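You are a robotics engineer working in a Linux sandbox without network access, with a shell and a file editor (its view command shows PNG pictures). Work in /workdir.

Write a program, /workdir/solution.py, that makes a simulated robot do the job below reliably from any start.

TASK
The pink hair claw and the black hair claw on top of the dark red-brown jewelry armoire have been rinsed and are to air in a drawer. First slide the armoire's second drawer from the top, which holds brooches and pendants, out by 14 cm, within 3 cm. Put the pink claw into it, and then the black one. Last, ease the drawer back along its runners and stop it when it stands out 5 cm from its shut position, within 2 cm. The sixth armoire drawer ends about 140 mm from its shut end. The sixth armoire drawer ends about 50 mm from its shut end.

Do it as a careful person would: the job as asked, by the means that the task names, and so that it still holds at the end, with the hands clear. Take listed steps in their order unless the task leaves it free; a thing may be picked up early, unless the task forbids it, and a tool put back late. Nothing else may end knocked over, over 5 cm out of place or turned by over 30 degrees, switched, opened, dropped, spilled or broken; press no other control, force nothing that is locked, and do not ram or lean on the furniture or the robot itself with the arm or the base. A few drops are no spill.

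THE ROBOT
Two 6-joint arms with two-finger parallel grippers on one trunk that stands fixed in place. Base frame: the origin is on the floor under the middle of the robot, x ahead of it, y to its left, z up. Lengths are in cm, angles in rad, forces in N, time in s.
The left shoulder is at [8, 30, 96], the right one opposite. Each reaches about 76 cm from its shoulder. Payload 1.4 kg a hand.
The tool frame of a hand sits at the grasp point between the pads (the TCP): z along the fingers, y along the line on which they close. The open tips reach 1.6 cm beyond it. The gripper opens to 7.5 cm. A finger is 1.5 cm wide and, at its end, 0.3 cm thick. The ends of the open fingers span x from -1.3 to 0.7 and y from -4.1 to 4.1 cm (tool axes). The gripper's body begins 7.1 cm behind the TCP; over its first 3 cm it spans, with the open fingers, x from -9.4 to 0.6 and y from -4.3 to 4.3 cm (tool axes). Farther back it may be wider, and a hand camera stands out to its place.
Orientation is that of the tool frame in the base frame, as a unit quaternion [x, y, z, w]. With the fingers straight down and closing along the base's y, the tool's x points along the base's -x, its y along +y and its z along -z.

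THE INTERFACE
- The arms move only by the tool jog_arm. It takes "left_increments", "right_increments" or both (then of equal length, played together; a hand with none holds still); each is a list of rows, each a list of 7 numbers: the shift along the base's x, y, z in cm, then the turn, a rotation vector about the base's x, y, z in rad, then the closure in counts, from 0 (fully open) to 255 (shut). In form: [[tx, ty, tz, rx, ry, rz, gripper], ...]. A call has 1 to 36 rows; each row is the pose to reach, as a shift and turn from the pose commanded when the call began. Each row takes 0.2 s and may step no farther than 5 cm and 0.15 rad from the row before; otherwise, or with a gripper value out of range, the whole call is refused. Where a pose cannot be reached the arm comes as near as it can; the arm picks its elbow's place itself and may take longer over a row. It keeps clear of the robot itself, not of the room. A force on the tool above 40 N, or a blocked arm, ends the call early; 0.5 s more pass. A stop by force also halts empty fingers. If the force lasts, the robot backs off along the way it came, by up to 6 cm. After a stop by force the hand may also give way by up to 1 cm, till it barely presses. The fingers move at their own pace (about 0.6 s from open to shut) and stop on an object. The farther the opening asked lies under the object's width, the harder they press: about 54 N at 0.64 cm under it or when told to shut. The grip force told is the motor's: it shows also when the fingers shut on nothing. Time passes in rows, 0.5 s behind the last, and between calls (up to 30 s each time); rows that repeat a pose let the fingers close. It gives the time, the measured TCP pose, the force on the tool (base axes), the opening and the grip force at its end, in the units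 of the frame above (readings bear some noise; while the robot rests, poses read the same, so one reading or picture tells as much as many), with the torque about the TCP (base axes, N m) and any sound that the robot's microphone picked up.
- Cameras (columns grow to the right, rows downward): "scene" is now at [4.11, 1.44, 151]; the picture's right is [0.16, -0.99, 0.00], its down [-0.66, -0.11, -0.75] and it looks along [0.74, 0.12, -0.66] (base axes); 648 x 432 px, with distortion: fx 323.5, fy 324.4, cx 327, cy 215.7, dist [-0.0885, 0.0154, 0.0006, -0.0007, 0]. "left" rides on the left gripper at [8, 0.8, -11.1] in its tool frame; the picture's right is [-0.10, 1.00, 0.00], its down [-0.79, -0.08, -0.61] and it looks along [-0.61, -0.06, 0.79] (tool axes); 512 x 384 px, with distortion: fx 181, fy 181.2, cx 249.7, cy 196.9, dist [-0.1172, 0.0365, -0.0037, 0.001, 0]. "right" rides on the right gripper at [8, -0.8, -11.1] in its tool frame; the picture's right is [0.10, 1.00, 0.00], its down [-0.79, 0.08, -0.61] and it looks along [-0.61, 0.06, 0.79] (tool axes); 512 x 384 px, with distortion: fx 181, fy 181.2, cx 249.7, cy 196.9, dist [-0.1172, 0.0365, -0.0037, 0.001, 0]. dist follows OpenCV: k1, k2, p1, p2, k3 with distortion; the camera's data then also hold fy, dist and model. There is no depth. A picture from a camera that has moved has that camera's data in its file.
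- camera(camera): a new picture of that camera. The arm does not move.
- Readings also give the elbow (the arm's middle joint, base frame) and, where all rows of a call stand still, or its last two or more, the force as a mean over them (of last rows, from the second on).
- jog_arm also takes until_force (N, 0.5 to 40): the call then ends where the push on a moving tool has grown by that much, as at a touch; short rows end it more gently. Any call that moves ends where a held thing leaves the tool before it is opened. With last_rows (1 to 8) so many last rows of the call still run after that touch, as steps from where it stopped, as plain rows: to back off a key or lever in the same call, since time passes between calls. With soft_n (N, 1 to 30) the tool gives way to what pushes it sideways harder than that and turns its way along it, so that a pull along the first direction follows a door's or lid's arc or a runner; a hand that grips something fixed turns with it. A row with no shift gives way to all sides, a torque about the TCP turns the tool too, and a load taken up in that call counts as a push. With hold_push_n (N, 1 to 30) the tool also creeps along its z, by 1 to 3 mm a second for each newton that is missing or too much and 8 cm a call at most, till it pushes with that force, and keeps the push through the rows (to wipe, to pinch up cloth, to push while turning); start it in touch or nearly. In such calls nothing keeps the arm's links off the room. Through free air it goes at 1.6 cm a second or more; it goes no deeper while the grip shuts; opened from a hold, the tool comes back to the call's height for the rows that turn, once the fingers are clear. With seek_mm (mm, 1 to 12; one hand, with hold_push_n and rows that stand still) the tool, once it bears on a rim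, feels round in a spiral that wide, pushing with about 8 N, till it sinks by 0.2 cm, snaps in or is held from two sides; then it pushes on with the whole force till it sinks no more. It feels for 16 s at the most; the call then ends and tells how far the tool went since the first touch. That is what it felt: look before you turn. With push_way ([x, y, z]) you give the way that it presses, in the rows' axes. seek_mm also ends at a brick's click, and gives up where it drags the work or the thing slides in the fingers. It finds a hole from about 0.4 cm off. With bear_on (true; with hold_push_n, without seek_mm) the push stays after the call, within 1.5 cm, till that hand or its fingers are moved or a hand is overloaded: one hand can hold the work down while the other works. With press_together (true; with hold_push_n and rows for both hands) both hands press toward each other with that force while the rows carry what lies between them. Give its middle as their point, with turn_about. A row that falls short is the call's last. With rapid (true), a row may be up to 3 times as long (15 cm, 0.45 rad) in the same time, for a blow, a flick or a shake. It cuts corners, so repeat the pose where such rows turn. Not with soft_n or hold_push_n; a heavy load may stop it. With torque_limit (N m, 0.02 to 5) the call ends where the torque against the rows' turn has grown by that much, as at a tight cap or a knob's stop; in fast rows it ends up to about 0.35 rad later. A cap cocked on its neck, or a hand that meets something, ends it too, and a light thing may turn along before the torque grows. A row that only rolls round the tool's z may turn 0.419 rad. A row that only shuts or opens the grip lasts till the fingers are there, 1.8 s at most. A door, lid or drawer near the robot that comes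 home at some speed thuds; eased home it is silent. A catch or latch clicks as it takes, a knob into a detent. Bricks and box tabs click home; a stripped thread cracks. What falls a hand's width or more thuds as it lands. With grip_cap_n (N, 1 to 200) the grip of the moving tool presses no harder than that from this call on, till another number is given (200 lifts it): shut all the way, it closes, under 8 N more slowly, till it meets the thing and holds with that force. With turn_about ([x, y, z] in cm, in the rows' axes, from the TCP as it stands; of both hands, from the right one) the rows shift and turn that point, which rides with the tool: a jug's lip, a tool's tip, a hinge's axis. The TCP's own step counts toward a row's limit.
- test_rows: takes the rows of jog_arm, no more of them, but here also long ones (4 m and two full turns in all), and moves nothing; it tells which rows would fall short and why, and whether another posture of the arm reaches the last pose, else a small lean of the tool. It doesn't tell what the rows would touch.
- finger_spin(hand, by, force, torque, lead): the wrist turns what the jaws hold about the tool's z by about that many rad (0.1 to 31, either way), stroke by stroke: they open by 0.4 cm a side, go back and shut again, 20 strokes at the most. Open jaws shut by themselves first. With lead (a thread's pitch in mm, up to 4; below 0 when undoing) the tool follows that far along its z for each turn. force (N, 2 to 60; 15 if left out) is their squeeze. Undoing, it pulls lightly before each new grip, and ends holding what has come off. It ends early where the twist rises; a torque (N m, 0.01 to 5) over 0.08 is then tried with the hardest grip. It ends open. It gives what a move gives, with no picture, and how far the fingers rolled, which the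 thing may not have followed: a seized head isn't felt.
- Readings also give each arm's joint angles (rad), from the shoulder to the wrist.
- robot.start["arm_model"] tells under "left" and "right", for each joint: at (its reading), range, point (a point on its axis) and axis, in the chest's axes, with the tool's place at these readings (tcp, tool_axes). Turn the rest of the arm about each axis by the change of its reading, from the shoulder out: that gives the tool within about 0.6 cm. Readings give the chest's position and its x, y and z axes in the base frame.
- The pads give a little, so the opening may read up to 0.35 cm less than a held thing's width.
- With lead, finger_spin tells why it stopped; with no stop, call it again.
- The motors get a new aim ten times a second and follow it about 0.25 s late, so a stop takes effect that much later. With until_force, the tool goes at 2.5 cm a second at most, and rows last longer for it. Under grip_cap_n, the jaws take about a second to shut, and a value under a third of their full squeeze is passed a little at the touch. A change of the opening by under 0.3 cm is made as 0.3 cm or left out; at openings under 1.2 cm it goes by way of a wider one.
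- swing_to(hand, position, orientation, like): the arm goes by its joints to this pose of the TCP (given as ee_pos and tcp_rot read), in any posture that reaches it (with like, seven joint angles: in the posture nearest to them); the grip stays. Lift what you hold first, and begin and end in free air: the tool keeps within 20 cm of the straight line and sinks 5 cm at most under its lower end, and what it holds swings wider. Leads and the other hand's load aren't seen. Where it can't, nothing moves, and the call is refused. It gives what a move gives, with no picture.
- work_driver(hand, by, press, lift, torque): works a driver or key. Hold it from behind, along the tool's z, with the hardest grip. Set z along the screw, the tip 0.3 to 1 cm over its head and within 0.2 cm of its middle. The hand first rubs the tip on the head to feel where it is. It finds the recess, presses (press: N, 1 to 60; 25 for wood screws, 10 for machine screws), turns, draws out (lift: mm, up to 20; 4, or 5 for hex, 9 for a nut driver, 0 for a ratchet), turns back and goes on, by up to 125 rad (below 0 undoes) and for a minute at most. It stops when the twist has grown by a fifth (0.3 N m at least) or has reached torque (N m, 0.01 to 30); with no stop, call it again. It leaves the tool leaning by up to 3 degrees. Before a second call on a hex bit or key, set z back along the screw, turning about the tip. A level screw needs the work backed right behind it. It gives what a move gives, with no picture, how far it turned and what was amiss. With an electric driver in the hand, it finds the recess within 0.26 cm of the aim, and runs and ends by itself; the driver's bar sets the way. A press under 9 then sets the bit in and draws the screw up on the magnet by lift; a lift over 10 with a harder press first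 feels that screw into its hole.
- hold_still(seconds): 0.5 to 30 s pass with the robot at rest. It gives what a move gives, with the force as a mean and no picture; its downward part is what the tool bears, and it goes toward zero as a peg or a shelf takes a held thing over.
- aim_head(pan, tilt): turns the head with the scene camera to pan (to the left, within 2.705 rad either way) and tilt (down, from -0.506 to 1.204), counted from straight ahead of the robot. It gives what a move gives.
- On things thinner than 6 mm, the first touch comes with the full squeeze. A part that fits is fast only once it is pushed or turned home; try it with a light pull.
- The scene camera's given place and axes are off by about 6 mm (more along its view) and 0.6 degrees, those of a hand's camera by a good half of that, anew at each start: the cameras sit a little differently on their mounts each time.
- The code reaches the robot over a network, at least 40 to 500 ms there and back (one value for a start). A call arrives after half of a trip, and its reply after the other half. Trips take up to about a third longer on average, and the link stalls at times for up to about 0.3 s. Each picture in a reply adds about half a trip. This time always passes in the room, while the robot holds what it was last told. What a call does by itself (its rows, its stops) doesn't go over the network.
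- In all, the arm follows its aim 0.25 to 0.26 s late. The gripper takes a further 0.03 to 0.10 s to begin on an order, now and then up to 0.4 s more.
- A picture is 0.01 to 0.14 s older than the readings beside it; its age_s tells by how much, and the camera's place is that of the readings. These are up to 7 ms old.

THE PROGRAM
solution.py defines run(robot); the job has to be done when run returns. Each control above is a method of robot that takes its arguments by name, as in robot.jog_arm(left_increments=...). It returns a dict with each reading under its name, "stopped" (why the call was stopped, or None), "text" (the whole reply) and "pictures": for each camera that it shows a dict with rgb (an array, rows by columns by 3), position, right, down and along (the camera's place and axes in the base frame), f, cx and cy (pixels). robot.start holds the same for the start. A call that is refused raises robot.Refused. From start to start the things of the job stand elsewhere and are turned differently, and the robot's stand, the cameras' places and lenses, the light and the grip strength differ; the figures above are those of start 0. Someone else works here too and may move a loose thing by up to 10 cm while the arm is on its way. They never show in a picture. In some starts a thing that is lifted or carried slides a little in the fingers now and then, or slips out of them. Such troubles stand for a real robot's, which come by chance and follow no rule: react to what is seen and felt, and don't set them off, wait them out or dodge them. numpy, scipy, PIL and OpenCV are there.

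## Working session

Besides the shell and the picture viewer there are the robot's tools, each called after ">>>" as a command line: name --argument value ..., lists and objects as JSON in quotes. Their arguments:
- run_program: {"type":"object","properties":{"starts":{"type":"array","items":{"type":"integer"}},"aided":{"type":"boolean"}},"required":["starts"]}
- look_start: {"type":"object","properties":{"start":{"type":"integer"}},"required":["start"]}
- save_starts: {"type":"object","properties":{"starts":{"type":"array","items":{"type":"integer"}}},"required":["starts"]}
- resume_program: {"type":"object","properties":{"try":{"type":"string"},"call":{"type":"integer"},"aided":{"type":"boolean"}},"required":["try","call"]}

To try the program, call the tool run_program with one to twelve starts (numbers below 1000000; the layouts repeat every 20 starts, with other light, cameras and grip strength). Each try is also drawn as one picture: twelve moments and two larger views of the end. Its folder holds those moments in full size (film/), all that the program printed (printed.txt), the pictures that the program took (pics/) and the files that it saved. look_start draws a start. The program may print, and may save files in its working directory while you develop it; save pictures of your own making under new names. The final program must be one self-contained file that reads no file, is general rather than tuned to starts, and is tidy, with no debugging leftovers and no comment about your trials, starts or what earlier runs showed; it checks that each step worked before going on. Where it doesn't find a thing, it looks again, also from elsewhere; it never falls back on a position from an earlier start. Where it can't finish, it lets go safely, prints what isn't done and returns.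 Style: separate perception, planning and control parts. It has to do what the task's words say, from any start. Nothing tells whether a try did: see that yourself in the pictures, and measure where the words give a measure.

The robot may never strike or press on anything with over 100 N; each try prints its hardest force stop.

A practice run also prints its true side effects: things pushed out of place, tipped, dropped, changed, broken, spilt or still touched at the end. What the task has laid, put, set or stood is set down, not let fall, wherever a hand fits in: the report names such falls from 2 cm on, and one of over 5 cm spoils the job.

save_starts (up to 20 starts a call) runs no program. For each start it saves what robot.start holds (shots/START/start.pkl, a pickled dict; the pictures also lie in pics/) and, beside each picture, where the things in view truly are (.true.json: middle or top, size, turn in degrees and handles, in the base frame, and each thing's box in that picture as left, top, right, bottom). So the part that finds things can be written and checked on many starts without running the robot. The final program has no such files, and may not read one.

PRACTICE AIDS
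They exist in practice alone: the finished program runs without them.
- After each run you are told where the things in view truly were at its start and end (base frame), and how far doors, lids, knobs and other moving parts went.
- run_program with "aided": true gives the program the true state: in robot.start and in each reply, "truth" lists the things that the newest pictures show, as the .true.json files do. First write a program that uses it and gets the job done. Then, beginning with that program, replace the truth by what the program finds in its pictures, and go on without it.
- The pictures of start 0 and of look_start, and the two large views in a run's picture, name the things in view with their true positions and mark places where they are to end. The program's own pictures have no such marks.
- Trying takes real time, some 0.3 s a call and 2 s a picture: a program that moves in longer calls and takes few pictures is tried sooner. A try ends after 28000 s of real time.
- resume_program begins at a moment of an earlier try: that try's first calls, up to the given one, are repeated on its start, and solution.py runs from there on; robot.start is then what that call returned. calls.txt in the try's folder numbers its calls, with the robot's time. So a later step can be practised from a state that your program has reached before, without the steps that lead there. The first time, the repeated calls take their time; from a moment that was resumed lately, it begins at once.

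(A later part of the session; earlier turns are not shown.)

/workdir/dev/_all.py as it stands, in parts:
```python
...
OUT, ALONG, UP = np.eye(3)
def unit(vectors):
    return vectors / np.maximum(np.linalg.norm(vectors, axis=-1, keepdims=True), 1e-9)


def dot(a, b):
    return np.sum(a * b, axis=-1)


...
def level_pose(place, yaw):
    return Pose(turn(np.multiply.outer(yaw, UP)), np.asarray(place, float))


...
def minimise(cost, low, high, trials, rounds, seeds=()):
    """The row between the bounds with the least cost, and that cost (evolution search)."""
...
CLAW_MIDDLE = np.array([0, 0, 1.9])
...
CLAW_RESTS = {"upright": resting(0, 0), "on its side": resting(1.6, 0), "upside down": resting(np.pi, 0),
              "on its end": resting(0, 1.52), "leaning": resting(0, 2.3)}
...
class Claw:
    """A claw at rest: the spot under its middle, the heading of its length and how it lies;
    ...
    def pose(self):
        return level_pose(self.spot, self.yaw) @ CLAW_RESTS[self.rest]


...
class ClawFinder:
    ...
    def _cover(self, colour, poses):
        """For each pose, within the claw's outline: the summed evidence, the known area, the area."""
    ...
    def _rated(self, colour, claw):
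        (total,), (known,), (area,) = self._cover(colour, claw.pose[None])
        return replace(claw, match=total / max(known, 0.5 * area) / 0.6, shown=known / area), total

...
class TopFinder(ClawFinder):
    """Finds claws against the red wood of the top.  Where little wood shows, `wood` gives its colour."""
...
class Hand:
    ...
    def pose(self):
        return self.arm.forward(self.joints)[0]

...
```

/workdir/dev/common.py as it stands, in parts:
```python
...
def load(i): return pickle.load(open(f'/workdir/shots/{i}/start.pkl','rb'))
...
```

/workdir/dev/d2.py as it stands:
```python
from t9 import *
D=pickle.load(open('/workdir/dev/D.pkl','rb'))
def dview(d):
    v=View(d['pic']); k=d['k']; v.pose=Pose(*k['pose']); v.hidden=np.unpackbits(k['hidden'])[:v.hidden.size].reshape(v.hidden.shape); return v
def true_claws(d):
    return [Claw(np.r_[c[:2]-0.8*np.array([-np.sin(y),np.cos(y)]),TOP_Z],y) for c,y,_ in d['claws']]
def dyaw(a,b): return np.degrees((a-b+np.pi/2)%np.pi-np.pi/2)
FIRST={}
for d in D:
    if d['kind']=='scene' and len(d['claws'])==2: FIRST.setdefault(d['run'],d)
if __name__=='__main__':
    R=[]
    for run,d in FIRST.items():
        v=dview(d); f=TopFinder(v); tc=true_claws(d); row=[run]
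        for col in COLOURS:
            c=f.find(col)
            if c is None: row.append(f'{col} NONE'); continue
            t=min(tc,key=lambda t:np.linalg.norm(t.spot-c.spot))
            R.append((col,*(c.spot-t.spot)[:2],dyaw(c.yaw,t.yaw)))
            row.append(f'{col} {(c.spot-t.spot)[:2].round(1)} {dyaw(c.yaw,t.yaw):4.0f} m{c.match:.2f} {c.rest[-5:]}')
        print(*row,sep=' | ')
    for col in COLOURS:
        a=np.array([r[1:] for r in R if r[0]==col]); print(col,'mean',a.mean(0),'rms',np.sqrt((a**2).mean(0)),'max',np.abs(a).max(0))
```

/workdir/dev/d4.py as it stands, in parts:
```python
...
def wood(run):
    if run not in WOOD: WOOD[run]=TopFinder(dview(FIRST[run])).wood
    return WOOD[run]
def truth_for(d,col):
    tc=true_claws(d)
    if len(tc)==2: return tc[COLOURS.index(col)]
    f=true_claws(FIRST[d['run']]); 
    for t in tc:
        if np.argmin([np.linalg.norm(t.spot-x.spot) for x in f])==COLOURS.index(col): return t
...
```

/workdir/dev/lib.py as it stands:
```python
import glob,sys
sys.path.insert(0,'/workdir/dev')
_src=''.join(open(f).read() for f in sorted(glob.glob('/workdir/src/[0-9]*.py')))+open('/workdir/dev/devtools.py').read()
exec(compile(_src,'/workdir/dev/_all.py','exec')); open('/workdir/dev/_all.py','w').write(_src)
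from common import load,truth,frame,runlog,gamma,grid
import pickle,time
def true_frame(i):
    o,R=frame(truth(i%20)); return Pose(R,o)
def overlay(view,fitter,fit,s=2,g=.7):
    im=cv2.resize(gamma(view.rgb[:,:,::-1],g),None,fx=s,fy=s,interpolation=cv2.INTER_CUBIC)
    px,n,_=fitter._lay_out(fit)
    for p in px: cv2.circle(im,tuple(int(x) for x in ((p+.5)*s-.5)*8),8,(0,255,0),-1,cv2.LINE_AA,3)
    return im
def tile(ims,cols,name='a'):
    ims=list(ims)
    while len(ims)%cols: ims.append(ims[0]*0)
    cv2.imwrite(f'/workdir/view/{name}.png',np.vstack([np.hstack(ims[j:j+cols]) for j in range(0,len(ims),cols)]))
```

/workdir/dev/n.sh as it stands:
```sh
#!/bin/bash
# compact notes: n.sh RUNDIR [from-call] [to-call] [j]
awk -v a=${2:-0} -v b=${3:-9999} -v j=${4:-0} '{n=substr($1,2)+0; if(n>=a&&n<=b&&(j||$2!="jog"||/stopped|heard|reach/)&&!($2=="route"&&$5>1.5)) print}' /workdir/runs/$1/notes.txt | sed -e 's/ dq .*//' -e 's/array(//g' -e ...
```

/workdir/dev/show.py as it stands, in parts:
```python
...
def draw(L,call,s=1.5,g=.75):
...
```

```bash
cd /workdir/dev; export OMP_NUM_THREADS=1 OPENBLAS_NUM_THREADS=1; python3 sum.py 024; ./n.sh 024_start1401 22 75 1 | grep -v rests | cut -c1-170
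```

```text
024_start1401 knobs 2 takes 8 touch 12 refused 0 reach 2 38:grip6.0 49:rel z87.4>86.2 71:grip3.2 74:rel z108.8>105.2 160:grip2.7 171:rel z87.6>86.2
024_start1417 knobs 2 takes 2 touch 2 refused 0 reach 0 35:grip6.0 46:rel z86.8>86.2 63:grip6.0 71:rel z87.1>86.2
024_start1438 knobs 2 takes 2 touch 3 refused 0 reach 1 40:grip6.0 47:rel z87.2>86.2 65:grip3.1 76:rel z87.1>86.8
024_start1459 knobs 2 takes 2 touch 2 refused 0 reach 0 36:grip6.0 45:rel z87.0>86.2 60:grip6.0 69:rel z87.6>86.6
024_start1463 knobs 2 takes 2 touch 3 refused 0 reach 0 37:grip3.1 45:rel z86.7>86.2 61:grip6.0 72:rel z87.4>86.2
024_start816 knobs 2 takes 2 touch 0 refused 0 reach 0 35:grip3.2 45:rel z87.1>86.2 62:grip6.0 70:rel z87.3>86.2
[22] scene 0.88 375 opening 15.58 0.17
[22] look l c6.9 r4.3 s0.12 p23 az121 y-13 at[ 7.6 -4. 103.5]
[23] jog l 17 [ 29.82 -18.64 -12.68] -> [ 7.61 -4.24 104.18] F [-12. -1. -6.] gap 4.44 0.10 
[24] hand left 0.85 386 d [ 0.8 0.4 0.93 -0.74 0.2 0.32] opening 15.65
[25] jog l 17 [-29.88 18.33 11.82] -> [ 37.21 -23.29 116.6 ] F [-0. 1. 4.] gap 4.44 0.00 
[26] scene 0.87 374 opening 15.58 0.15
[26] found pink [([-10.1, -3.2, 103.1]), 1.55, 'upright', 0.9, 1.0), ([-24.3, -12.4, 103.1]), 0.34, 'upside down', -0.06, 1.0)]
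[26] found black [([ -5.5, 12.2, 103.1]), 1.61, 'upright', 0.67, 1.0), ([-34.2, -15.2, 103.1]), 3.36, 'upright', 0.16, 0.49)]
[26] option 0 False 6.00 l c3.3 r0.7 s0.12 p66 az179 y-0 at[ -9.4 -3.3 104.8] l c8.7 r0.8 s0.82 p44 az-179 y-10 at[ 2.9 4.1 86.9]
[27] jog l 2 [0. 0. 0.] -> [ 37.22 -23.31 116.59] F [-0. 2. 1.] gap 7.50 0.00 
[28] jog l 16 [ 41.48 -17.39 -6.47] -> [ -3.13 -3.82 109.44] F [-7. 2. -3.] gap 7.50 0.10 
[29] hand left 0.82 285 d [-0.91 -0.45 -1.09 -0.83 0.34 -0.18] opening 15.58
[29] refined [-0.29 -0.28 -0.14] -1.65 0.56 1.00
[29] take l c3.4 r0.6 s0.12 p67 az177 y0 at[ -9.7 -3.6 104.8]
[30] jog l 3 [-0.27 -0.41 -0.96] -> [ -4.08 -3.83 106.75] F [-1. 1. 0.] gap 7.50 0.10 
[31] hand left 0.91 331 d [-0.11 -0.16 0.04 0.15 -0.3 -0.45] opening 15.58
[31] refined [-0.05 -0.13 -0.08] 3.05 0.40 1.00
[32] jog l 8 [ 2.93 -0.05 -0.77] -> [ -6.59 -3.79 106.45] F [ 5. -1. 1.] gap 7.50 0.00 stopped in row 8 (left hand): the force on the tool changed by as much as was asked
[33] hand left 0.89 258 d [ 0.06 0.33 0.08 0.14 -0.18 -0.35] opening 15.58
[33] refined [-0.01 0.14 0.08] -3.49 0.40 1.00
[34] jog l 9 [ 3.33 0.25 -1.58] -> [ -6.81 -3.51 106.97] F [ 7. -3. 2.] gap 7.50 0.00 stopped in row 4 (left hand): the force on the tool changed by as much as was asked;
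[35] jog l 9 [ 3.07 0.19 -2.03] -> [ -9.47 -3.58 105.71] F [-8. 1. -3.] gap 7.50 0.00 
[36] jog l 3 [ 0.25 -0.01 -0.72] -> [ -9.74 -3.52 105.03] F [-7. 1. -1.] gap 7.50 0.10 
[37] hand left 0.65 198 d [ 0.14 1.26 0.18 0.7 -0.54 -1.88] opening 15.58
[38] jog l 6 [0. 0. 0.] -> [ -9.62 -2.26 105.2 ] F [-8. 2. -1.] gap 5.97 17.00 
[38] put l c7.1 r0.8 s0.90 p46 az-178 y-9 at[ 2.8 4. 87.2]
[39] jog l 6 [-0.03 0.01 3.01] -> [ -9.6 -2.26 107.91] F [-8. 2. -3.] gap 5.97 15.70 
[40] jog l 26 [-16.59 -7.25 -12.4 ] -> [ 7.74 3.63 95.27] F [ 5. -3. 1.] gap 5.97 16.30 
[41] hand left 0.84 418 d [ 0.22 -0.88 0.29 -1.44 0.83 1.7 ] opening 15.28
[42] jog l 11 [ 2.72 -0.83 -3.87] -> [ 5.85 3.44 92.17] F [-8. 3. -1.] gap 5.97 16.60 
[43] jog l 3 [ 0.42 -0.24 -0.4 ] -> [ 5.41 3.67 91.8 ] F [-2. 1. 0.] gap 5.97 16.20 
[44] hand left 0.81 329 d [ 0.01 0.04 -0. -0.14 -0.13 0.29] opening 15.44
[45] jog l 11 [ 2.71 -0.13 -4.63] -> [ 2.69 4.22 87.56] F [-6. 2. 1.] gap 5.97 16.40 
[46] jog l 3 [-0.07 0.14 -0.33] -> [ 2.54 4.23 87.52] F [-3. 1. 3.] gap 5.97 15.80 
[47] jog l 3 [-0.19 0.13 -0.3 ] -> [ 2.52 4.19 87.51] F [-4. 1. 2.] gap 5.97 16.20 
[48] jog l 3 [-0.2 0.1 -0.3] -> [ 2.5 4.2 87.5] F [-3. 0. 2.] gap 5.97 16.70 
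[49] jog l 2 [0. 0. 0.] -> [ 2.56 4.12 87.19] F [-2. 0. 1.] gap 7.35 0.00 
[50] jog l 13 [-5.33 0.12 9.05] -> [ 7.71 3.29 94.93] F [ 6. -1. 0.] gap 7.35 0.10 
[50] look l c6.8 r4.4 s0.12 p23 az120 y-12 at[ 7.8 -4. 103.5]
[51] jog l 17 [-0.63 7.78 8.2 ] -> [ 8.25 -3.95 104.08] F [-7. 0. -4.] gap 7.35 0.00 
[52] hand left 0.83 382 d [ 0.25 0.13 0.37 -0.17 0.47 0.25] opening 15.65
[52] found pink [([ 1.9, 4.1, 84.1]), 1.86, 'upright', 0.97, 1.0)]
[53] jog l 17 [-29.69 17.93 12.46] -> [ 36.49 -23.05 116.05] F [ 2. -0. 4.] gap 7.35 0.00 
[54] scene 0.88 369 opening 15.58 0.15
[54] found black [([ -5.5, 12.2, 103.1]), 1.57, 'upright', 0.68, 1.0), ([-34.1, -15.1, 103.1]), 0.24, 'upright', 0.19, 0.48)]
[54] option 0 False 6.00 l c3.8 r0.6 s0.11 p70 az180 y-0 at[ -4.8 12.2 104.7] l c12.0 r0.7 s0.88 p49 az-171 y20 at[ 2.7 -6.2 87.2]
[55] jog l 2 [0. 0. 0.] -> [ 36.6 -23.14 115.99] F [-1. 0. 0.] gap 7.35 0.10 
[56] jog l 19 [ 37.33 -33.88 -6.95] -> [ 1.4 11.83 109.53] F [-8. 6. -4.] gap 7.35 0.00 
[57] hand left 0.93 253 d [-1.44 -0.06 -0.94 -0.65 0.31 0.26] opening 15.58
[57] refined [-0.36 0.16 -0.11] 1.48 0.05 1.00
[58] jog l 19 [-37.34 33.52 6.73] -> [ 35.28 -23.21 116.31] F [0. 0. 1.] gap 7.35 0.00 
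[59] scene 0.86 370 opening 15.58 0.15
[59] found black [([ -5.5, 12.2, 103.1]), 1.61, 'upright', 0.67, 1.0), ([-34. , -15.2, 103.1]), 3.47, 'upright', 0.21, 0.5)]
[59] option 0 False 6.00 l c3.8 r0.7 s0.12 p70 az-178 y-0 at[ -4.8 12.3 104.7] l c11.3 r0.8 s0.90 p48 az-171 y18 at[ 2.8 -4.8 87.1]
[59] option 1 True 3.10 l c11.2 r0.6 s0.11 p72 az121 y-0 at[ -4.7 10.9 104.6] l c6.6 r0.7 s0.95 p61 az123 y14 at[ 0.9 9.2 86.9]
[60] jog l 2 [0. 0. 0.] -> [ 35.29 -23.22 116.28] F [-0. 1. 0.] gap 7.35 0.10 
[61] jog l 17 [ 38.12 -26.98 -6.13] -> [ -1.22 5.22 108.99] F [-10. 2. -4.] gap 7.35 0.00 
[62] hand left 0.92 153 d [ 0.76 0.33 -0.04 0.68 -1.38 -1.18] opening 15.58
[62] refined [0.13 0.12 0.06] 3.60 0.11 1.00
[62] take l c11.2 r0.6 s0.11 p72 az121 y0 at[ -4.7 10.9 104.6]
[63] jog l 3 [ 1.14 -0.1 -1.89] -> [ -1.58 5.98 107.11] F [3. 1. 2.] gap 7.35 0.10 
[64] hand left 0.89 178 d [-0.01 -0.04 0.12 -0.27 -0.25 0.13] opening 15.58
[64] refined [-0.04 -0.11 0.16] -6.40 0.60 1.00
[65] jog l 8 [ 2.08 -2.33 -1.39] -> [ -1.82 6.13 106.5 ] F [0. 0. 0.] gap 7.35 0.10 stopped in row 3 (left hand): the force on the tool changed by as much as was asked; t
[66] jog l 7 [ 1.82 -2.15 -0.66] -> [ -3.44 8.04 106.83] F [-8. 2. -3.] gap 7.35 0.00 
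[67] jog l 3 [ 0.07 -0.26 -0.8 ] -> [ -3.4 8.36 105.97] F [-10. 1. -2.] gap 7.35 0.00 
[68] hand left 0.86 103 d [ 0.21 -0.08 0.12 -0.27 -0.5 0.54] opening 15.58
[68] refined [-0.24 -0.05 0.23] 7.09 -0.13 1.00
[69] jog l 8 [ 1.81 -2.32 -1.28] -> [ -4.84 10.69 104.69] F [-12. 2. -4.] gap 7.35 0.00 
[70] hand left 0.75 106 d [ 0.37 0.13 -0.55 -0.24 -0.78 -0.24] opening 15.58
[71] jog l 6 [0. 0. 0.] -> [ -4.68 11.02 104.09] F [ 9. -1. 4.] gap 3.21 16.80 
[71] put l c9.6 r0.6 s0.78 p56 az121 y15 at[ 0.9 9.1 86.4]
[72] jog l 6 [-0.75 0.14 2.62] -> [ -4.61 10.91 105.48] F [ 7. -1. -0.] gap 3.18 16.30 stopped in row 6 (left hand): the force on the tool passed its limit at 40 N (the r
[73] jog l 4 [ 0.28 0.24 -0.72] -> [ -4.44 10.71 107.49] F [ 5. -1. 1.] gap 3.18 16.40 
[74] jog l 2 [0. 0. 0.] -> [ -4.54 10.72 105.84] F [ 5. -0. -0.] gap 7.50 0.10 
[75] jog l 8 [-3.2 4.6 2.01] -> [ -1.81 6.13 108.44] F [10. -2. 4.] gap 7.50 0.00 
```

```bash
cd /workdir/dev; export OMP_NUM_THREADS=1 OPENBLAS_NUM_THREADS=1; python3 - <<'E'
import pickle
L=pickle.load(open('/workdir/runs/024_start1401/log.pkl','rb'))
for n in (71,72,73,74): print(n,L['calls'][n-1][2]['text'][:900].replace('\n',' | '),'\n')
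E
./n.sh 024_start1401 76 172 | grep -v -e rests -e "hand left" -e scene -e "changed by" | cut -c1-190; python3 - <<'E'
import sys; sys.argv=['x','024_start1401']
from show import *
L=pickle.load(open('/workdir/runs/024_start1401/log.pkl','rb'))
tile([draw(L,c,1.) for c in (57,62,64,68,70,37)],3)
E
```

```text
71 time: 180.6 | left_ee_pos: [67.59, 6.77, 106.73] | left_tcp_rot: [0.436, 0.658, -0.29, 0.541] | left_force: [9.2, -0.6, 3.7] | left_mean force: [1.94, 0.12, 1.16] | left_ft_torque: [0.02, 0.17, -0.02] | left_finger_gap: 3.21 | left_finger_force: 16.8 | left_joint angles: [0.185, 0.988, 0.0, 0.531, 0.436, 0.717, -0.387] | left_elbow: [29.61, 25.6, 110.52] | right_ee_pos: [24.37, -38.99, 117.35] | right_tcp_rot: [0.204, 0.879, -0.1, 0.42] | right_force: [0.5, -0.8, 0.3] | right_mean force: [0.16, 0.26, 0.59] | right_ft_torque: [0.04, 0.0, 0.02] | right_finger_gap: 7.5 | right_finger_force: 0.1 | right_joint angles: [-0.449, -0.607, 0.0, 1.616, 1.237, 1.581, 0.003] | right_elbow: [-5.81, -24.3, 117.69] | left joints allow a turn about the tool's z of: [1.571, -0.175] | chest position: [0.02, 0.01, 95.99] | chest axes: [[1.0, 0.0, 0.0], [0.0, 1.0, 0.0], [0.0, 0.0, 1.0]] | head pan, tilt: [0.237, 0.709] 

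72 time: 183.7 | left_ee_pos: [67.48, 6.88, 108.13] | left_tcp_rot: [0.439, 0.652, -0.287, 0.547] | left_force: [7.3, -1.1, -0.5] | left_ft_torque: [0.02, -0.03, -0.03] | left_finger_gap: 3.18 | left_finger_force: 16.3 | left_joint angles: [0.185, 1.004, 0.0, 0.449, 0.487, 0.712, -0.393] | left_elbow: [29.91, 25.5, 110.21] | right_ee_pos: [24.37, -38.99, 117.35] | right_tcp_rot: [0.204, 0.879, -0.1, 0.42] | right_force: [1.4, -0.8, 0.8] | right_ft_torque: [-0.01, 0.0, -0.01] | right_finger_gap: 7.5 | right_finger_force: 0.2 | right_joint angles: [-0.449, -0.607, 0.0, 1.616, 1.237, 1.581, 0.003] | right_elbow: [-5.81, -24.3, 117.69] | left joints allow a turn about the tool's z of: [1.571, 0.0] | chest position: [0.02, 0.01, 95.99] | chest axes: [[1.0, 0.0, 0.0], [0.0, 1.0, 0.0], [0.0, 0.0, 1.0]] | head pan, tilt: [0.237, 0.709] | stops so far: 1, the hardest at 40 N | stopped in row 6 (left hand): the force on the tool passed its lim 

73 time: 185.2 | left_ee_pos: [67.2, 7.09, 110.18] | left_tcp_rot: [0.437, 0.646, -0.278, 0.561] | left_force: [4.7, -1.0, 1.1] | left_ft_torque: [0.01, 0.06, -0.03] | left_finger_gap: 3.18 | left_finger_force: 16.4 | left_joint angles: [0.183, 0.962, 0.0, 0.469, 0.471, 0.726, -0.387] | left_elbow: [29.31, 25.68, 111.1] | right_ee_pos: [24.37, -38.99, 117.34] | right_tcp_rot: [0.204, 0.879, -0.1, 0.42] | right_force: [0.5, 0.3, -0.1] | right_ft_torque: [0.04, 0.01, -0.04] | right_finger_gap: 7.5 | right_finger_force: 0.1 | right_joint angles: [-0.449, -0.607, 0.0, 1.616, 1.237, 1.581, 0.003] | right_elbow: [-5.81, -24.3, 117.69] | left joints allow a turn about the tool's z of: [1.571, -0.175] | chest position: [0.02, 0.01, 95.99] | chest axes: [[1.0, 0.0, 0.0], [0.0, 1.0, 0.0], [0.0, 0.0, 1.0]] | head pan, tilt: [0.237, 0.709] | stops so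 far: 1, the hardest at 40 N 

74 time: 186.5 | left_ee_pos: [67.38, 7.07, 108.5] | left_tcp_rot: [0.435, 0.655, -0.284, 0.549] | left_force: [4.6, -0.2, -0.3] | left_mean force: [1.59, -0.14, 0.15] | left_ft_torque: [0.01, 0.02, -0.03] | left_finger_gap: 7.5 | left_finger_force: 0.1 | left_joint angles: [0.183, 0.977, 0.0, 0.489, 0.469, 0.726, -0.386] | left_elbow: [29.5, 25.59, 110.82] | right_ee_pos: [24.37, -38.99, 117.34] | right_tcp_rot: [0.204, 0.879, -0.1, 0.42] | right_force: [-0.2, 0.3, 0.2] | right_mean force: [0.11, 0.37, 0.53] | right_ft_torque: [0.0, 0.04, -0.03] | right_finger_gap: 7.5 | right_finger_force: 0.1 | right_joint angles: [-0.449, -0.607, 0.0, 1.616, 1.237, 1.581, 0.003] | right_elbow: [-5.81, -24.3, 117.69] | left joints allow a turn about the tool's z of: [1.571, -0.175] | chest position: [0.02, 0.01, 95.99] | chest axes: [[1.0, 0.0, 0.0], [0.0, 1.0, 0.0], [0.0, 0.0, 1.0]] | head pan, tilt: [0.237, 0.709] | stops so far: 1, the hardest at 

[77] found black [([ -4.9, 13. , 103.1]), 2.12, 'upright', 0.76, 1.0), ([-34.4, -15.1, 103.1]), 0.29, 'upright', 0.18, 0.47)]
[77] option 0 False 6.00 r c4.6 r0.6 s0.11 p75 az-148 y-0 at[ -4. 13.5 104.6] r c30.9 r0.2 s0.06 p53 az-115 y35 at[ 6.9 3.3 87.7]
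[77] option 1 True 3.10 l c3.9 r0.6 s0.12 p70 az125 y-0 at[ -4.2 12.1 104.6] l c5.8 r1.2 s1.21 p45 az169 y-7 at[ 3.3 -5.7 87.4]
[80] refined [-0.15 0.01 -0.12] -10.01 0.45 1.00
[80] take l c5.1 r0.6 s0.12 p73 az120 y0 at[ -4.2 11.6 104.6]
[82] refined [0.15 0.04 0.09] -14.32 0.60 1.00
[86] jog l 4 [ 0.02 0.04 -0.91] -> [ -2.78 9.16 104. ] F [ 8. -0. 1.] gap 7.50 0.00 stopped in row 2 (left hand): the force on the tool passed its limit at 40 N (the readings are from after 
[88] route left room 1.26 [1.26 6. ]
[90] found black [([ -4.7, 13. , 103.1]), 2.12, 'upright', 0.78, 1.0), ([-34.4, -15.1, 103.1]), 0.21, 'upright', 0.19, 0.47)]
[90] option 0 False 6.00 r c4.6 r0.7 s0.11 p74 az-149 y-0 at[ -3.8 13.5 104.6] r c31.9 r0.2 s0.06 p53 az-117 y36 at[ 6.9 3. 87.8]
[90] option 1 True 3.10 l c3.9 r0.6 s0.12 p71 az125 y0 at[ -4.1 12.1 104.6] l c5.8 r1.2 s1.20 p45 az169 y-7 at[ 3.3 -5.7 87.4]
[93] refined [-0.29 0.11 0.05] -9.54 0.40 1.00
[93] take l c4.7 r0.6 s0.11 p73 az121 y0 at[ -4.4 12.1 104.6]
[95] refined [0.17 0.04 0.17] -13.32 0.60 1.00
[99] jog l 3 [-0.13 0.05 -0.65] -> [ -3.36 9.81 105.21] F [-4. 1. -4.] gap 7.50 0.00 stopped in row 1 (left hand): the force on the tool passed its limit at 40 N (the readings are from after
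[100] refined [-0.02 0.1 -0.2 ] 6.16 -0.63 1.00
[102] jog l 6 [ 0.86 -1.22 1.55] -> [ -2.86 10.64 103.64] F [11. -2. 3.] gap 7.50 0.20 stopped in row 4 (left hand): the force on the tool passed its limit at 40 N (the readings are from aft
[106] found black [([ -4.7, 13. , 103.1]), 2.12, 'upright', 0.77, 1.0), ([-34.2, -15. , 103.1]), 3.4, 'upright', 0.21, 0.48)]
[106] option 0 False 6.00 r c4.6 r0.7 s0.11 p74 az-149 y0 at[ -3.9 13.5 104.6] r c32.9 r0.2 s0.08 p45 az-141 y22 at[ 5.7 5.1 87.4]
[106] option 0 False 6.00 l c8.0 r0.6 s0.11 p84 az-158 y-1 at[ -4. 13.3 104.4] l c15.7 r0.4 s1.11 p57 az-172 y11 at[ 2.9 -4.6 86.8]
[106] option 1 True 3.10 l c3.9 r0.6 s0.11 p71 az125 y-0 at[ -4.1 12.1 104.6] l c5.9 r1.2 s1.20 p45 az173 y-5 at[ 3.2 -6.2 87.4]
[106] option 1 True 2.70 l c16.0 r0.6 s0.11 p73 az126 y0 at[ -4.1 12.2 107. ] l c2.0 r1.3 s1.15 p56 az-178 y1 at[ 2.6 -5.1 89.1]
[109] refined [-0.25 -0.11 -0.12] -7.66 0.59 1.00
[109] take l c16.7 r0.6 s0.11 p76 az121 y0 at[ -4.4 12. 106.9]
[111] refined [-0. -0. -0.03] -0.25 0.35 1.00
[113] refined [-0.28 -0.18 0.06] -14.22 0.56 1.00
[116] jog l 6 [ 0.19 -0.34 -3.19] -> [ -3.76 10.97 106.02] F [-4. 1. -6.] gap 7.50 0.00 stopped in row 2 (left hand): the force on the tool passed its limit at 40 N (the readings are from af
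[118] route left room 1.02 [1.02 6. ]
[120] found black [([ -4.7, 12.9, 103.1]), 2.12, 'upright', 0.78, 1.0), ([-34. , -15. , 103.1]), 0.21, 'upright', 0.2, 0.49)]
[120] option 0 False 6.00 r c4.6 r0.7 s0.11 p75 az-148 y0 at[ -3.9 13.5 104.6] r c32.7 r0.2 s0.07 p45 az-140 y22 at[ 5.8 5.1 87.4]
[120] option 0 False 6.00 l c8.0 r0.6 s0.11 p84 az-158 y-1 at[ -4.1 13.2 104.4] l c15.7 r0.4 s1.06 p57 az-170 y13 at[ 2.9 -4.6 86.9]
[120] option 1 True 3.10 l c3.9 r0.6 s0.12 p71 az125 y0 at[ -4.1 12. 104.6] l c5.9 r1.2 s1.20 p45 az174 y-5 at[ 3.2 -6.2 87.4]
[123] refined [-0.12 0. -0.06] -8.95 0.42 1.00
[123] take l c4.6 r0.6 s0.11 p73 az120 y0 at[ -4.3 12. 104.6]
[125] refined [ 0.02 -0.07 0.17] -14.02 0.58 1.00
[129] jog l 4 [-0.38 0.09 1.76] -> [ -2.47 9.45 104.43] F [-34. 3. -17.] gap 7.50 0.00 stopped in row 1 (left hand): the force on the tool passed its limit at 40 N (the readings are from aft
[131] route left room 1.07 [1.07 6. ]
[133] found black [([ -4.8, 12.9, 103.1]), 2.12, 'upright', 0.78, 1.0), ([-34.2, -15. , 103.1]), 0.25, 'upright', 0.2, 0.49)]
[133] option 0 False 6.00 r c4.6 r0.7 s0.11 p75 az-148 y0 at[ -3.9 13.5 104.6] r c30.8 r0.2 s0.05 p52 az-115 y34 at[ 6.9 3.4 87.7]
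[133] option 0 False 6.00 l c8.0 r0.6 s0.11 p84 az-158 y-1 at[ -4.1 13.2 104.4] l c15.7 r0.4 s1.11 p57 az-172 y12 at[ 2.9 -4.6 86.9]
[133] option 1 True 3.10 l c3.9 r0.6 s0.11 p71 az124 y0 at[ -4.2 12. 104.6] l c7.3 r1.1 s0.90 p51 az129 y18 at[ 1.2 -7. 87.3]
[133] option 1 True 2.70 l c16.0 r0.6 s0.12 p74 az126 y-0 at[ -4.2 12.1 107. ] l c2.1 r1.3 s1.17 p56 az-178 y1 at[ 2.6 -3.6 89.1]
[136] refined [-0.06 0.08 -0.02] -9.33 0.49 1.00
[136] take l c16.8 r0.6 s0.11 p76 az121 y0 at[ -4.3 12.1 106.9]
[138] refined [-0.08 -0.06 0. ] -0.48 0.38 1.00
[142] refined [-0.06 -0.14 0.12] -14.30 0.59 1.00
[144] jog l 5 [-0.3 -0.17 -2.38] -> [ -4.12 11.28 105.38] F [-8. 0. -6.] gap 7.50 0.00 stopped in row 2 (left hand): the force on the tool passed its limit at 40 N (the readings are from aft
[146] route left room 1.26 [1.26 6. ]
[148] found black [([ -4.7, 13. , 103.1]), 2.13, 'upright', 0.77, 1.0), ([-34.4, -15.2, 103.1]), 0.23, 'upright', 0.21, 0.46)]
[148] option 0 False 6.00 r c4.6 r0.6 s0.12 p74 az-148 y0 at[ -3.9 13.6 104.6] r c30.6 r0.2 s0.06 p53 az-115 y35 at[ 6.9 3.3 87.7]
[148] option 0 False 6.00 l c8.1 r0.6 s0.11 p84 az-158 y-1 at[ -4.1 13.3 104.4] l c19.2 r0.4 s1.08 p54 az-170 y13 at[ 3.1 -4.6 87. ]
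[148] option 0 False 2.60 r c15.0 r0.6 s0.11 p77 az-148 y0 at[ -3.8 13.6 106.9] r c14.8 r0.5 s0.29 p57 az-123 y24 at[ 6.5 4.7 89.2]
[148] option 0 False 2.60 l c17.3 r0.6 s0.11 p85 az-159 y-0 at[ -3.8 13.4 106.6] l c6.8 r1.0 s0.53 p63 az117 y14 at[ 2.1 -6.1 89. ]
[151] refined [-0.05 -0.29 0.14] -6.88 0.25 1.00
[151] take l c16.2 r0.6 s0.11 p82 az-164 y-0 at[ -3.8 13. 106.7]
[153] refined [ 0.13 -0.02 0.28] 1.06 0.10 1.00
[157] refined [ 0.07 -0.05 0.29] 1.45 0.17 1.00
[160] put l c6.0 r1.1 s0.56 p61 az119 y14 at[ 2. -6.2 88.8]
[172] look l c6.8 r4.4 s0.12 p23 az121 y-12 at[ 7.7 -3.9 103.5]
```

View /workdir/view/a.png

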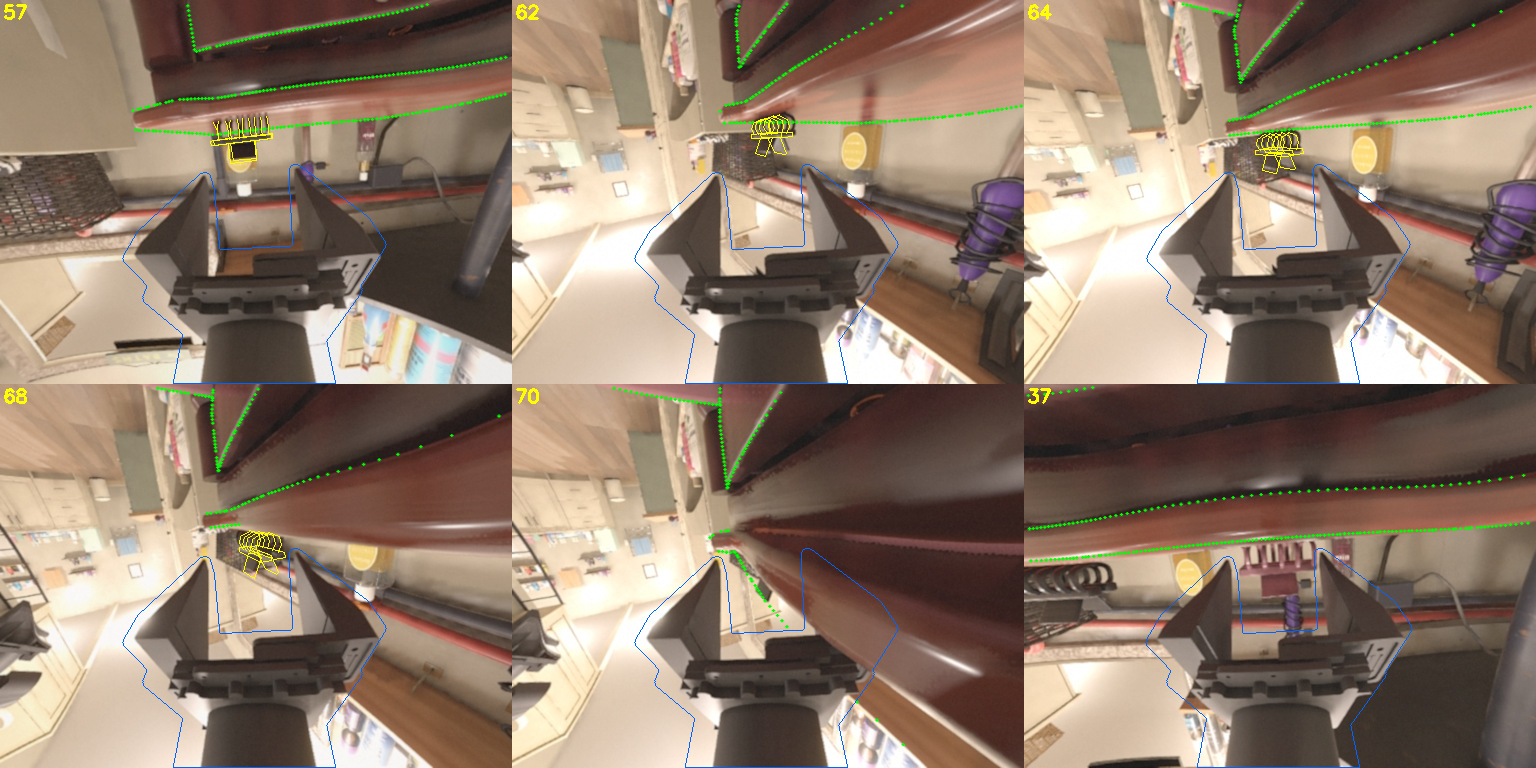

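```bash
cd /workdir/dev; export OMP_NUM_THREADS=1 OPENBLAS_NUM_THREADS=1; cat ../src/30_robot.py; python3 - <<'E'
import pickle,numpy as np
np.set_printoptions(suppress=True,precision=2,linewidth=200)
L=pickle.load(open('/workdir/runs/024_start1401/log.pkl','rb'))
for n in [*range(65,75),*range(83,88),*range(96,104),*range(114,118),*range(126,131),143,144]:
    name,kw,r=L['calls'][n-1]
    if name=='jog_arm': print(n,len(kw['left_increments']),np.array(kw['left_increments'][-1][:3]),np.array(r['left_ee_pos']),np.array(r['left_force']).round(0),np.array(r['left_ft_torque']),np.array(r['left_joint angles'])[[1,3,4]],(r['stopped'] or '')[11:60].replace('(left hand): the force on the tool',''))
print(L['calls'][71][2]['stopped']); print(L['calls'][128][2]['stopped'])
E
```

```text
# -------------------------------------------------------- model of the robot

SIDES = {"left": 1, "right": -1}
FULL_GAP = 7.5
PARKED = np.array([-0.45, -0.6, 1.6, 1.25, np.pi / 2, 0.0])
TRUNK_BOXES = [[(-12, -11, 0), (7, 11, 160)], [(-10, -40, 70), (17, 40, 86.5)], [(-10, -40, 70), (14.5, 40, 91)]]


def read_tool(readings, side):
    R = Rotation.from_quat(readings[side + "_tcp_rot"]).as_matrix()
    return Pose(R, np.array(readings[side + "_ee_pos"], float))


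class ArmModel:
    """Kinematics of one arm in the base frame; joint angles come six to a row."""
    SHOULDER_OFFSET, UPPER_ARM, FOREARM, ELBOW_BEND = 2.0, 26.4, 25.22, 0.2402
    WRIST_LINK = 7.41
    WRIST_IN_TOOL = np.array([-4.45, 0.0, -16.6])

    def __init__(self, side, start):
        model = start["arm_model"][side]
        self.sign = SIDES[side]
        self.limits = np.delete(model["range"], 2, axis=0)
        self.shoulder = np.array([*model["point"][0][:2], model["point"][1][2]]) + start["chest position"]

    def forward(self, q):
        """The tool's pose, and the arm's skeleton: shoulder, elbow, forearm's end,
        wrist centre and the end of the wrist motor."""
        azimuth = -self.sign * q[..., 0]
        radial = np.stack([np.cos(azimuth), np.sin(azimuth), 0 * azimuth], -1)
        sideways = np.cross(UP, radial)

        def leaning(angle):
            return radial * np.sin(angle)[..., None] + UP * np.cos(angle)[..., None]

        pitch = q[..., 1] + q[..., 2] + q[..., 3]
        shoulder = self.shoulder + self.SHOULDER_OFFSET * radial
        elbow = shoulder + self.UPPER_ARM * leaning(q[..., 1])
        cuff = elbow + self.FOREARM * leaning(q[..., 1] + q[..., 2] - self.ELBOW_BEND)
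        wrist = cuff + self.WRIST_LINK * leaning(pitch)
        swing = (self.sign * (q[..., 4] - np.pi / 2))[..., None]
        roll = (self.sign * q[..., 5])[..., None]
        z = leaning(pitch) * np.cos(swing) + sideways * np.sin(swing)
        belly = leaning(pitch + np.pi / 2)
        x = belly * np.cos(roll) - np.cross(z, belly) * np.sin(roll)
        R = np.stack([x, np.cross(z, x), z], -1)
        skeleton = np.stack([shoulder, elbow, cuff, wrist, wrist - 7.0 * belly], -2)
        return Pose(R, wrist - R @ self.WRIST_IN_TOOL), skeleton

    def inverse(self, tool):
        """Joint angles (elbow up), and by how many cm the arm is too short."""
        x, y, z = np.moveaxis(tool.R, -1, 0)
        wrist = tool.p + tool.R @ self.WRIST_IN_TOOL - self.shoulder
        radial = unit(wrist * [1, 1, 0])
        pitch = np.arctan2(dot(z, radial), z[..., 2]) % (2 * np.pi)
        out = dot(wrist, radial) - self.SHOULDER_OFFSET - self.WRIST_LINK * np.sin(pitch)
        rise = wrist[..., 2] - self.WRIST_LINK * np.cos(pitch)
        a, b = self.UPPER_ARM, self.FOREARM
        bend = np.arccos(np.clip((out ** 2 + rise ** 2 - a * a - b * b) / (2 * a * b), -1, 1))
        lean = np.arctan2(out, rise) - np.arctan2(b * np.sin(bend), a + b * np.cos(bend))
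        belly = radial * np.cos(pitch)[..., None] - UP * np.sin(pitch)[..., None]
        q = np.stack([-self.sign * np.arctan2(radial[..., 1], radial[..., 0]),
                      lean, bend + self.ELBOW_BEND, pitch - lean - bend - self.ELBOW_BEND,
                      np.pi / 2 + self.sign * np.arcsin(np.clip(dot(z, np.cross(UP, radial)), -1, 1)),
                      self.sign * np.arctan2(dot(y, belly), dot(x, belly))], -1)
        return q, np.maximum(np.hypot(out, rise) - a - b, 0)

    def slack(self, q):
        """How far the joints are from their limits and the elbow from being straight."""
        bend = q[..., 2] - self.ELBOW_BEND
        to_limits = np.minimum(q - self.limits[:, 0], self.limits[:, 1] - q).min(-1)
        return np.minimum(to_limits, 0.55 * bend * np.abs(bend))


def hand_hulls(gap):
    """Corners of the gripper's convex parts, in the tool's frame."""
    profile = [(0.3, 1.7, 0.3), (-1.2, 1.7, 0.3), (0.6, -4.8, 2.7), (-9.4, -4.6, 2.7),
               (0.6, -6.5, 2.7), (-9.4, -6.5, 2.7)]
    fingers = [np.array([(x, side * (gap / 2 + y), z) for x, z, thick in profile for y in (0, thick)])
               for side in (-1, 1)]
    return fingers + [lattice((-9.4, 0.6), (-4.3, 4.3), (-8.5, -6.4)),
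                      lattice((-7.5, -1.4), (-3, 3), (-19, -8.5))]


def open_gripper_edges(side):
    """Edges of the wide open gripper that its own camera sees, in the tool's frame."""
    finger = [[(0.36, 4.12, 1.7), (0.45, 4.55, -1.08), (0.54, 6.08, -5.01), (0.61, 6.11, -5.97)],
              [(0.3, 3.75, 1.7), (-1.18, 3.79, 1.3), (-3.0, 3.85, -0.99), (-4.99, 3.88, -3.77)]]
    racks = [[(0.55, -3.0, -6.35), (0.55, -0.3, -6.38)], [(0.54, 0.5, -7.39), (0.54, 2.5, -7.4)],
             [(0.55, 4.2, -6.17), (0.55, 6.0, -6.17)], [(0.55, 6.23, -6.21), (-3.0, 6.21, -6.23)],
             [(0.55, -6.19, -6.7), (-3.0, -6.16, -6.73)]]
    lines = [np.multiply(line, (1, mirror, 1)) for line in finger for mirror in (-1, 1)]
    lines += [np.multiply(line, (1, -SIDES[side], 1)) for line in racks]
    return Edges.joined([Edges.along(line) for line in lines])


def hand_balls(side, gap):
    """Balls (x, y, z, radius) that fill the gripper and its camera, in the tool's frame."""
    balls = []
    for z, back, thick, count in [(1.55, -1.2, 0.3, 3), (0.5, -1.9, 0.55, 3), (-0.8, -2.9, 0.8, 4),
                                  (-2.2, -3.9, 1.3, 4), (-3.6, -5.2, 1.9, 4), (-5.3, -9.4, 2.6, 5)]:
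        radius = thick / 2
        xs = np.linspace(back + radius, 0.45 - radius, count)
        balls.append(lattice(xs, (-gap / 2 - radius, gap / 2 + radius), [z], [radius]))
    balls.append(lattice(np.linspace(-8.5, -0.3, 4), np.linspace(-3.5, 3.5, 4), [-7.5], [1.4]))
    balls.append(lattice([-4.45], [0], (-11, -14, -17), [3.6]))
    balls.append([(-8.3, 0, -9.9, 1.8), (8.8, 0.8 * SIDES[side], -12, 1.9)])
    balls.append(lattice((0, 2.2, 4.4, 6.6), [0.8 * SIDES[side]], [-12.3], [1.3]))
    return np.vstack(balls)


ARM_RADII = np.array([4.5] * 3 + [5.5] + [4.5] * 6 + [5.0, 4.2])


def arm_ball_centres(skeleton):
    """Centres of the balls (of ARM_RADII) along an arm's skeleton."""
    shoulder, elbow, cuff, _, motor = np.moveaxis(skeleton, -2, 0)
    upper = [shoulder + share * (elbow - shoulder) for share in (0.4, 0.6, 0.8, 1)]
    lower = [elbow + share * (cuff - elbow) for share in np.arange(1, 8) / 7]
    return np.stack(upper + lower + [motor], -2)


@dataclass
class Arm:
    """An arm as it truly stands to the armoire.  Joint angles are those that the motors read."""
    side: str
    model: ArmModel
    base: Pose
    offsets: np.ndarray

    def forward(self, q):
        tool, skeleton = self.model.forward(q + self.offsets)
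        return self.base @ tool, self.base.carry(skeleton.reshape(-1, 3)).reshape(skeleton.shape)

    def inverse(self, tool):
        """Joint angles, and their slack, which is negative where the pose is out of reach."""
        q, shortfall = self.model.inverse(self.base.inverse() @ tool)
        slack = np.minimum(self.model.slack(q), self.model.slack(q - self.offsets))
        return q - self.offsets, slack - 0.085 * shortfall
65 8 [ 2.08 -2.33 -1.39] [ 63.86  11.44 108.64] [0. 0. 0.] [-0.02  0.02 -0.01] [0.63 1.07 0.25] row 3  changed 
66 7 [ 1.82 -2.15 -0.66] [ 65.59   9.61 108.98] [-8.  2. -3.] [ 0.   -0.02  0.04] [0.8  0.78 0.39] 
67 3 [ 0.07 -0.26 -0.8 ] [ 65.61   9.28 108.11] [-10.   1.  -2.] [ 0.   -0.03  0.  ] [0.82 0.76 0.41] 
69 8 [ 1.81 -2.32 -1.28] [ 67.39   6.95 106.77] [-12.   2.  -4.] [-0.04 -0.17 -0.01] [0.98 0.53 0.45] 
71 6 [0. 0. 0.] [ 67.59   6.77 106.73] [ 9. -1.  4.] [ 0.02  0.17 -0.02] [0.99 0.53 0.44] 
72 6 [-0.75  0.14  2.62] [ 67.48   6.88 108.13] [ 7. -1. -0.] [ 0.02 -0.03 -0.03] [1.   0.45 0.49] row 6  passed i
73 4 [ 0.28  0.24 -0.72] [ 67.2    7.09 110.18] [ 5. -1.  1.] [ 0.01  0.06 -0.03] [0.96 0.47 0.47] 
74 2 [0. 0. 0.] [ 67.38   7.07 108.5 ] [ 5. -0. -0.] [ 0.01  0.02 -0.03] [0.98 0.49 0.47] 
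83 11 [ 2.06 -1.78 -2.05] [ 63.51  10.8  108.64] [ 4. -1.  1.] [0.04 0.02 0.  ] [0.64 1.06 0.26] row 4  changed 
84 10 [ 1.73 -1.56 -0.95] [ 64.96   9.29 109.78] [-12.   1.  -3.] [ 0.01 -0.07  0.07] [0.94 0.49 0.6 ] 
85 4 [ 0.3  -0.05 -1.63] [ 65.26   9.18 108.85] [-22.   3.  -5.] [0.03 0.01 0.11] [0.99 0.43 0.62] 
86 4 [ 0.02  0.04 -0.91] [ 65.39   9.11 106.17] [ 8. -0.  1.] [ 0.02  0.   -0.03] [1.01 0.47 0.62] row 2  passed i
87 2 [0. 0. 0.] [ 65.31   9.12 106.43] [12. -1.  4.] [0.01 0.09 0.06] [1.01 0.46 0.63] 
96 11 [ 2.6  -1.97 -1.83] [ 63.61  10.08 108.34] [10. -2.  3.] [0.   0.1  0.01] [0.65 1.07 0.23] row 5  changed 
97 9 [ 2.07 -1.57 -0.25] [ 65.54   8.54 109.86] [-8.  0. -3.] [-0.04 -0.03  0.01] [0.95 0.48 0.56] 
98 4 [ 0.11 -0.03 -1.42] [ 65.84   8.45 108.9 ] [ 0. -0.  2.] [ 0.04 -0.13  0.07] [1.   0.41 0.6 ] 
99 3 [-0.13  0.05 -0.65] [ 65.92   8.44 107.48] [-4.  1. -4.] [-0.02 -0.08 -0.01] [1.   0.45 0.59] row 1  passed i
101 5 [ 0.87 -1.24  0.21] [ 65.93   8.42 106.14] [11. -2.  2.] [0.03 0.19 0.04] [1.01 0.47 0.58] row 2  changed 
102 6 [ 0.86 -1.22  1.55] [ 66.02   8.32 106.91] [11. -2.  3.] [0.06 0.04 0.04] [1.01 0.46 0.56] row 4  passed i
103 2 [0. 0. 0.] [ 65.97   8.33 106.44] [12. -1.  2.] [ 0.02  0.04 -0.03] [1.01 0.47 0.57] 
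114 12 [ 1.25 -2.68 -1.23] [ 65.09   9.22 109.79] [ 5. -1.  2.] [0.01 0.02 0.03] [0.68 1.03 0.14] row 3  changed 
115 12 [ 1.26 -2.66 -1.1 ] [ 66.15   6.97 112.68] [-21.   4.  -1.] [-0.02  0.05  0.07] [1.   0.36 0.46] 
116 6 [ 0.19 -0.34 -3.19] [ 66.34   7.02 108.33] [-4.  1. -6.] [ 0.    0.07 -0.03] [1.02 0.45 0.46] row 2  passed i
117 2 [0. 0. 0.] [ 66.37   7.02 108.91] [-3.  0. -4.] [-0.04  0.08 -0.02] [1.02 0.45 0.45] 
126 11 [ 2.34 -1.87 -1.7 ] [ 63.62  10.43 108.7 ] [ 5. -0.  2.] [ 0.    0.02 -0.04] [0.63 1.1  0.2 ] row 4  changed 
127 10 [ 1.93 -1.6  -0.7 ] [ 65.42   8.9  110.39] [-7.  1.  0.] [-0.05 -0.09  0.05] [1.01 0.35 0.65] 
128 4 [ 0.12 -0.06 -1.91] [ 65.34   8.8  110.41] [-32.   5.  -8.] [-0.01 -0.16  0.01] [0.98 0.42 0.58] 
129 4 [-0.38  0.09  1.76] [ 65.1    8.78 106.68] [-34.   3. -17.] [-0.1  -0.08 -0.09] [1.   0.49 0.59] row 1  passed i
130 2 [0. 0. 0.] [ 65.31   8.78 106.33] [12. -1.  4.] [0.07 0.09 0.07] [1.01 0.47 0.6 ] 
143 12 [ 0.81 -2.31 -1.88] [ 66.32   6.64 111.57] [-11.   2.  -0.] [0.06 0.   0.14] [1.01 0.37 0.46] 
144 5 [-0.3  -0.17 -2.38] [ 66.6    6.68 107.6 ] [-8.  0. -6.] [-0.01 -0.06 -0.01] [1.03 0.46 0.46] row 2  passed i
stopped in row 6 (left hand): the force on the tool passed its limit at 40 N (the readings are from after the stop); the commanded pose is now the measured one
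stopped in row 1 (left hand): the force on the tool passed its limit at 40 N (the readings are from after the stop); the commanded pose is now the measured one
```

```bash
cd /workdir/dev; export OMP_NUM_THREADS=1 OPENBLAS_NUM_THREADS=1; python3 d1.py | head -1; cat > d7.py <<'E'
from d4 import *
def refine(self, colour, claw, reach, w):
    sight = unit(claw.spot + CLAW_MIDDLE - self.view.pose.p)
    def cost(rows):
        poses = level_pose(claw.spot + rows[:, :3], claw.yaw + rows[:, 3]) @ CLAW_RESTS[claw.rest]
        doubt = 0.02 * dot(rows[:, :2], rows[:, :2]) + 0.12 * (rows[:, :3] @ sight) ** 2
        return doubt * (1.6 / reach) ** 2 + 0.1 * rows[:, 2] ** 2 + w * rows[:, 3] ** 2 - self._cover(colour, poses)[0] / area
    area = self._cover(colour, claw.pose[None])[2, 0]
    bounds = np.array([reach, reach, 1.0, 0.25 * reach])
    best, _ = minimise(cost, -bounds, bounds, 60, 10, [np.zeros(4)])
    return self._rated(colour, Claw(claw.spot + best[:3], claw.yaw + best[3], claw.rest))[0]
R={}; rng=np.random.default_rng(0); last=None; G={}
for d in D:
    if d['run'] not in FIRST or d['kind']=='scene': continue
    col=d['k']['colour']; first=not(last and last[0]==d['run'] and d['k']['call']-last[1]<7 and last[2]==col); last=(d['run'],d['k']['call'],col)
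    v=dview(d); t=truth_for(d,col)
    if t is None or d['run']=='016_start9': continue
    f=TopFinder(v,wood(d['run']))
    guess=replace(t,spot=t.spot+rng.normal(0,.25,3)*[1,1,0],yaw=t.yaw+rng.normal(0,.075))
    for w in ((.06,.5,2.) if first else (.5,2.,8.)):
        c=refine(f,col,guess,3.0 if first else 1.0,w); e=c.spot-t.spot; sight=unit((t.spot-v.pose.p)*[1,1,0])
        R.setdefault((col,first,w),[]).append((e@sight,e@np.cross(UP,sight),e[2],dyaw(c.yaw,t.yaw),c.match))
for k in sorted(R):
    a=np.array(R[k]); print(k,len(a),'mean',a.mean(0),'sd',a.std(0),'max',np.abs(a[:,:4]).max(0),'match',np.percentile(a[:,4],[0,5,10]).round(2))
E
time python3 d7.py
```

```text
463 158
('black', False, 0.5) 100 mean [ 0.   -0.12 -0.02 -0.47  0.54] sd [0.25 0.25 0.14 3.59 0.27] max [ 0.64  0.87  0.47 14.38] match [-0.63  0.04  0.15]
('black', False, 2.0) 100 mean [ 0.   -0.11 -0.03 -0.13  0.54] sd [0.25 0.26 0.13 3.24 0.27] max [ 0.61  0.86  0.42 10.89] match [-0.63  0.04  0.15]
('black', False, 8.0) 100 mean [-0.   -0.1  -0.02  0.16  0.53] sd [0.25 0.27 0.13 3.67 0.27] max [ 0.59  0.84  0.47 11.33] match [-0.63  0.06  0.15]
('black', True, 0.06) 48 mean [ 0.07 -0.13 -0.03  1.24  0.65] sd [0.24 0.26 0.07 2.21 0.21] max [0.59 0.87 0.18 5.25] match [0.01 0.31 0.36]
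('black', True, 0.5) 48 mean [ 0.05 -0.12 -0.02  0.88  0.64] sd [0.24 0.26 0.08 3.79 0.21] max [ 0.73  0.84  0.19 18.81] match [0.04 0.3  0.33]
('black', True, 2.0) 48 mean [ 0.09 -0.12 -0.03  0.23  0.64] sd [0.26 0.25 0.07 4.22 0.22] max [ 0.69  0.85  0.2  15.34] match [-0.02  0.28  0.31]
('pink', False, 0.5) 100 mean [ 0.01 -0.16 -0.02  0.57  0.67] sd [0.22 0.3  0.14 3.1  0.25] max [ 0.61  1.05  0.41 14.1 ] match [-0.46  0.23  0.32]
('pink', False, 2.0) 100 mean [ 0.01 -0.16 -0.03  0.73  0.66] sd [0.22 0.31 0.15 2.74 0.25] max [0.63 1.06 0.42 7.05] match [-0.47  0.24  0.29]
('pink', False, 8.0) 100 mean [ 0.01 -0.16 -0.02  0.82  0.65] sd [0.22 0.3  0.16 3.34 0.25] max [0.62 0.81 0.5  9.77] match [-0.47  0.23  0.29]
('pink', True, 0.06) 49 mean [-0.07 -0.1   0.02  0.86  0.82] sd [0.26 0.27 0.11 3.21 0.16] max [0.65 0.65 0.3  9.84] match [0.15 0.54 0.65]
('pink', True, 0.5) 49 mean [-0.08 -0.1   0.03  1.01  0.82] sd [0.26 0.28 0.11 2.95 0.16] max [0.68 0.65 0.34 7.09] match [0.16 0.53 0.65]
('pink', True, 2.0) 49 mean [-0.09 -0.1   0.04  0.92  0.81] sd [0.27 0.27 0.1  3.55 0.17] max [0.75 0.6  0.28 9.95] match [0.14 0.48 0.64]
real	1m45.993s
user	1m44.913s
sys	0m1.044s
```

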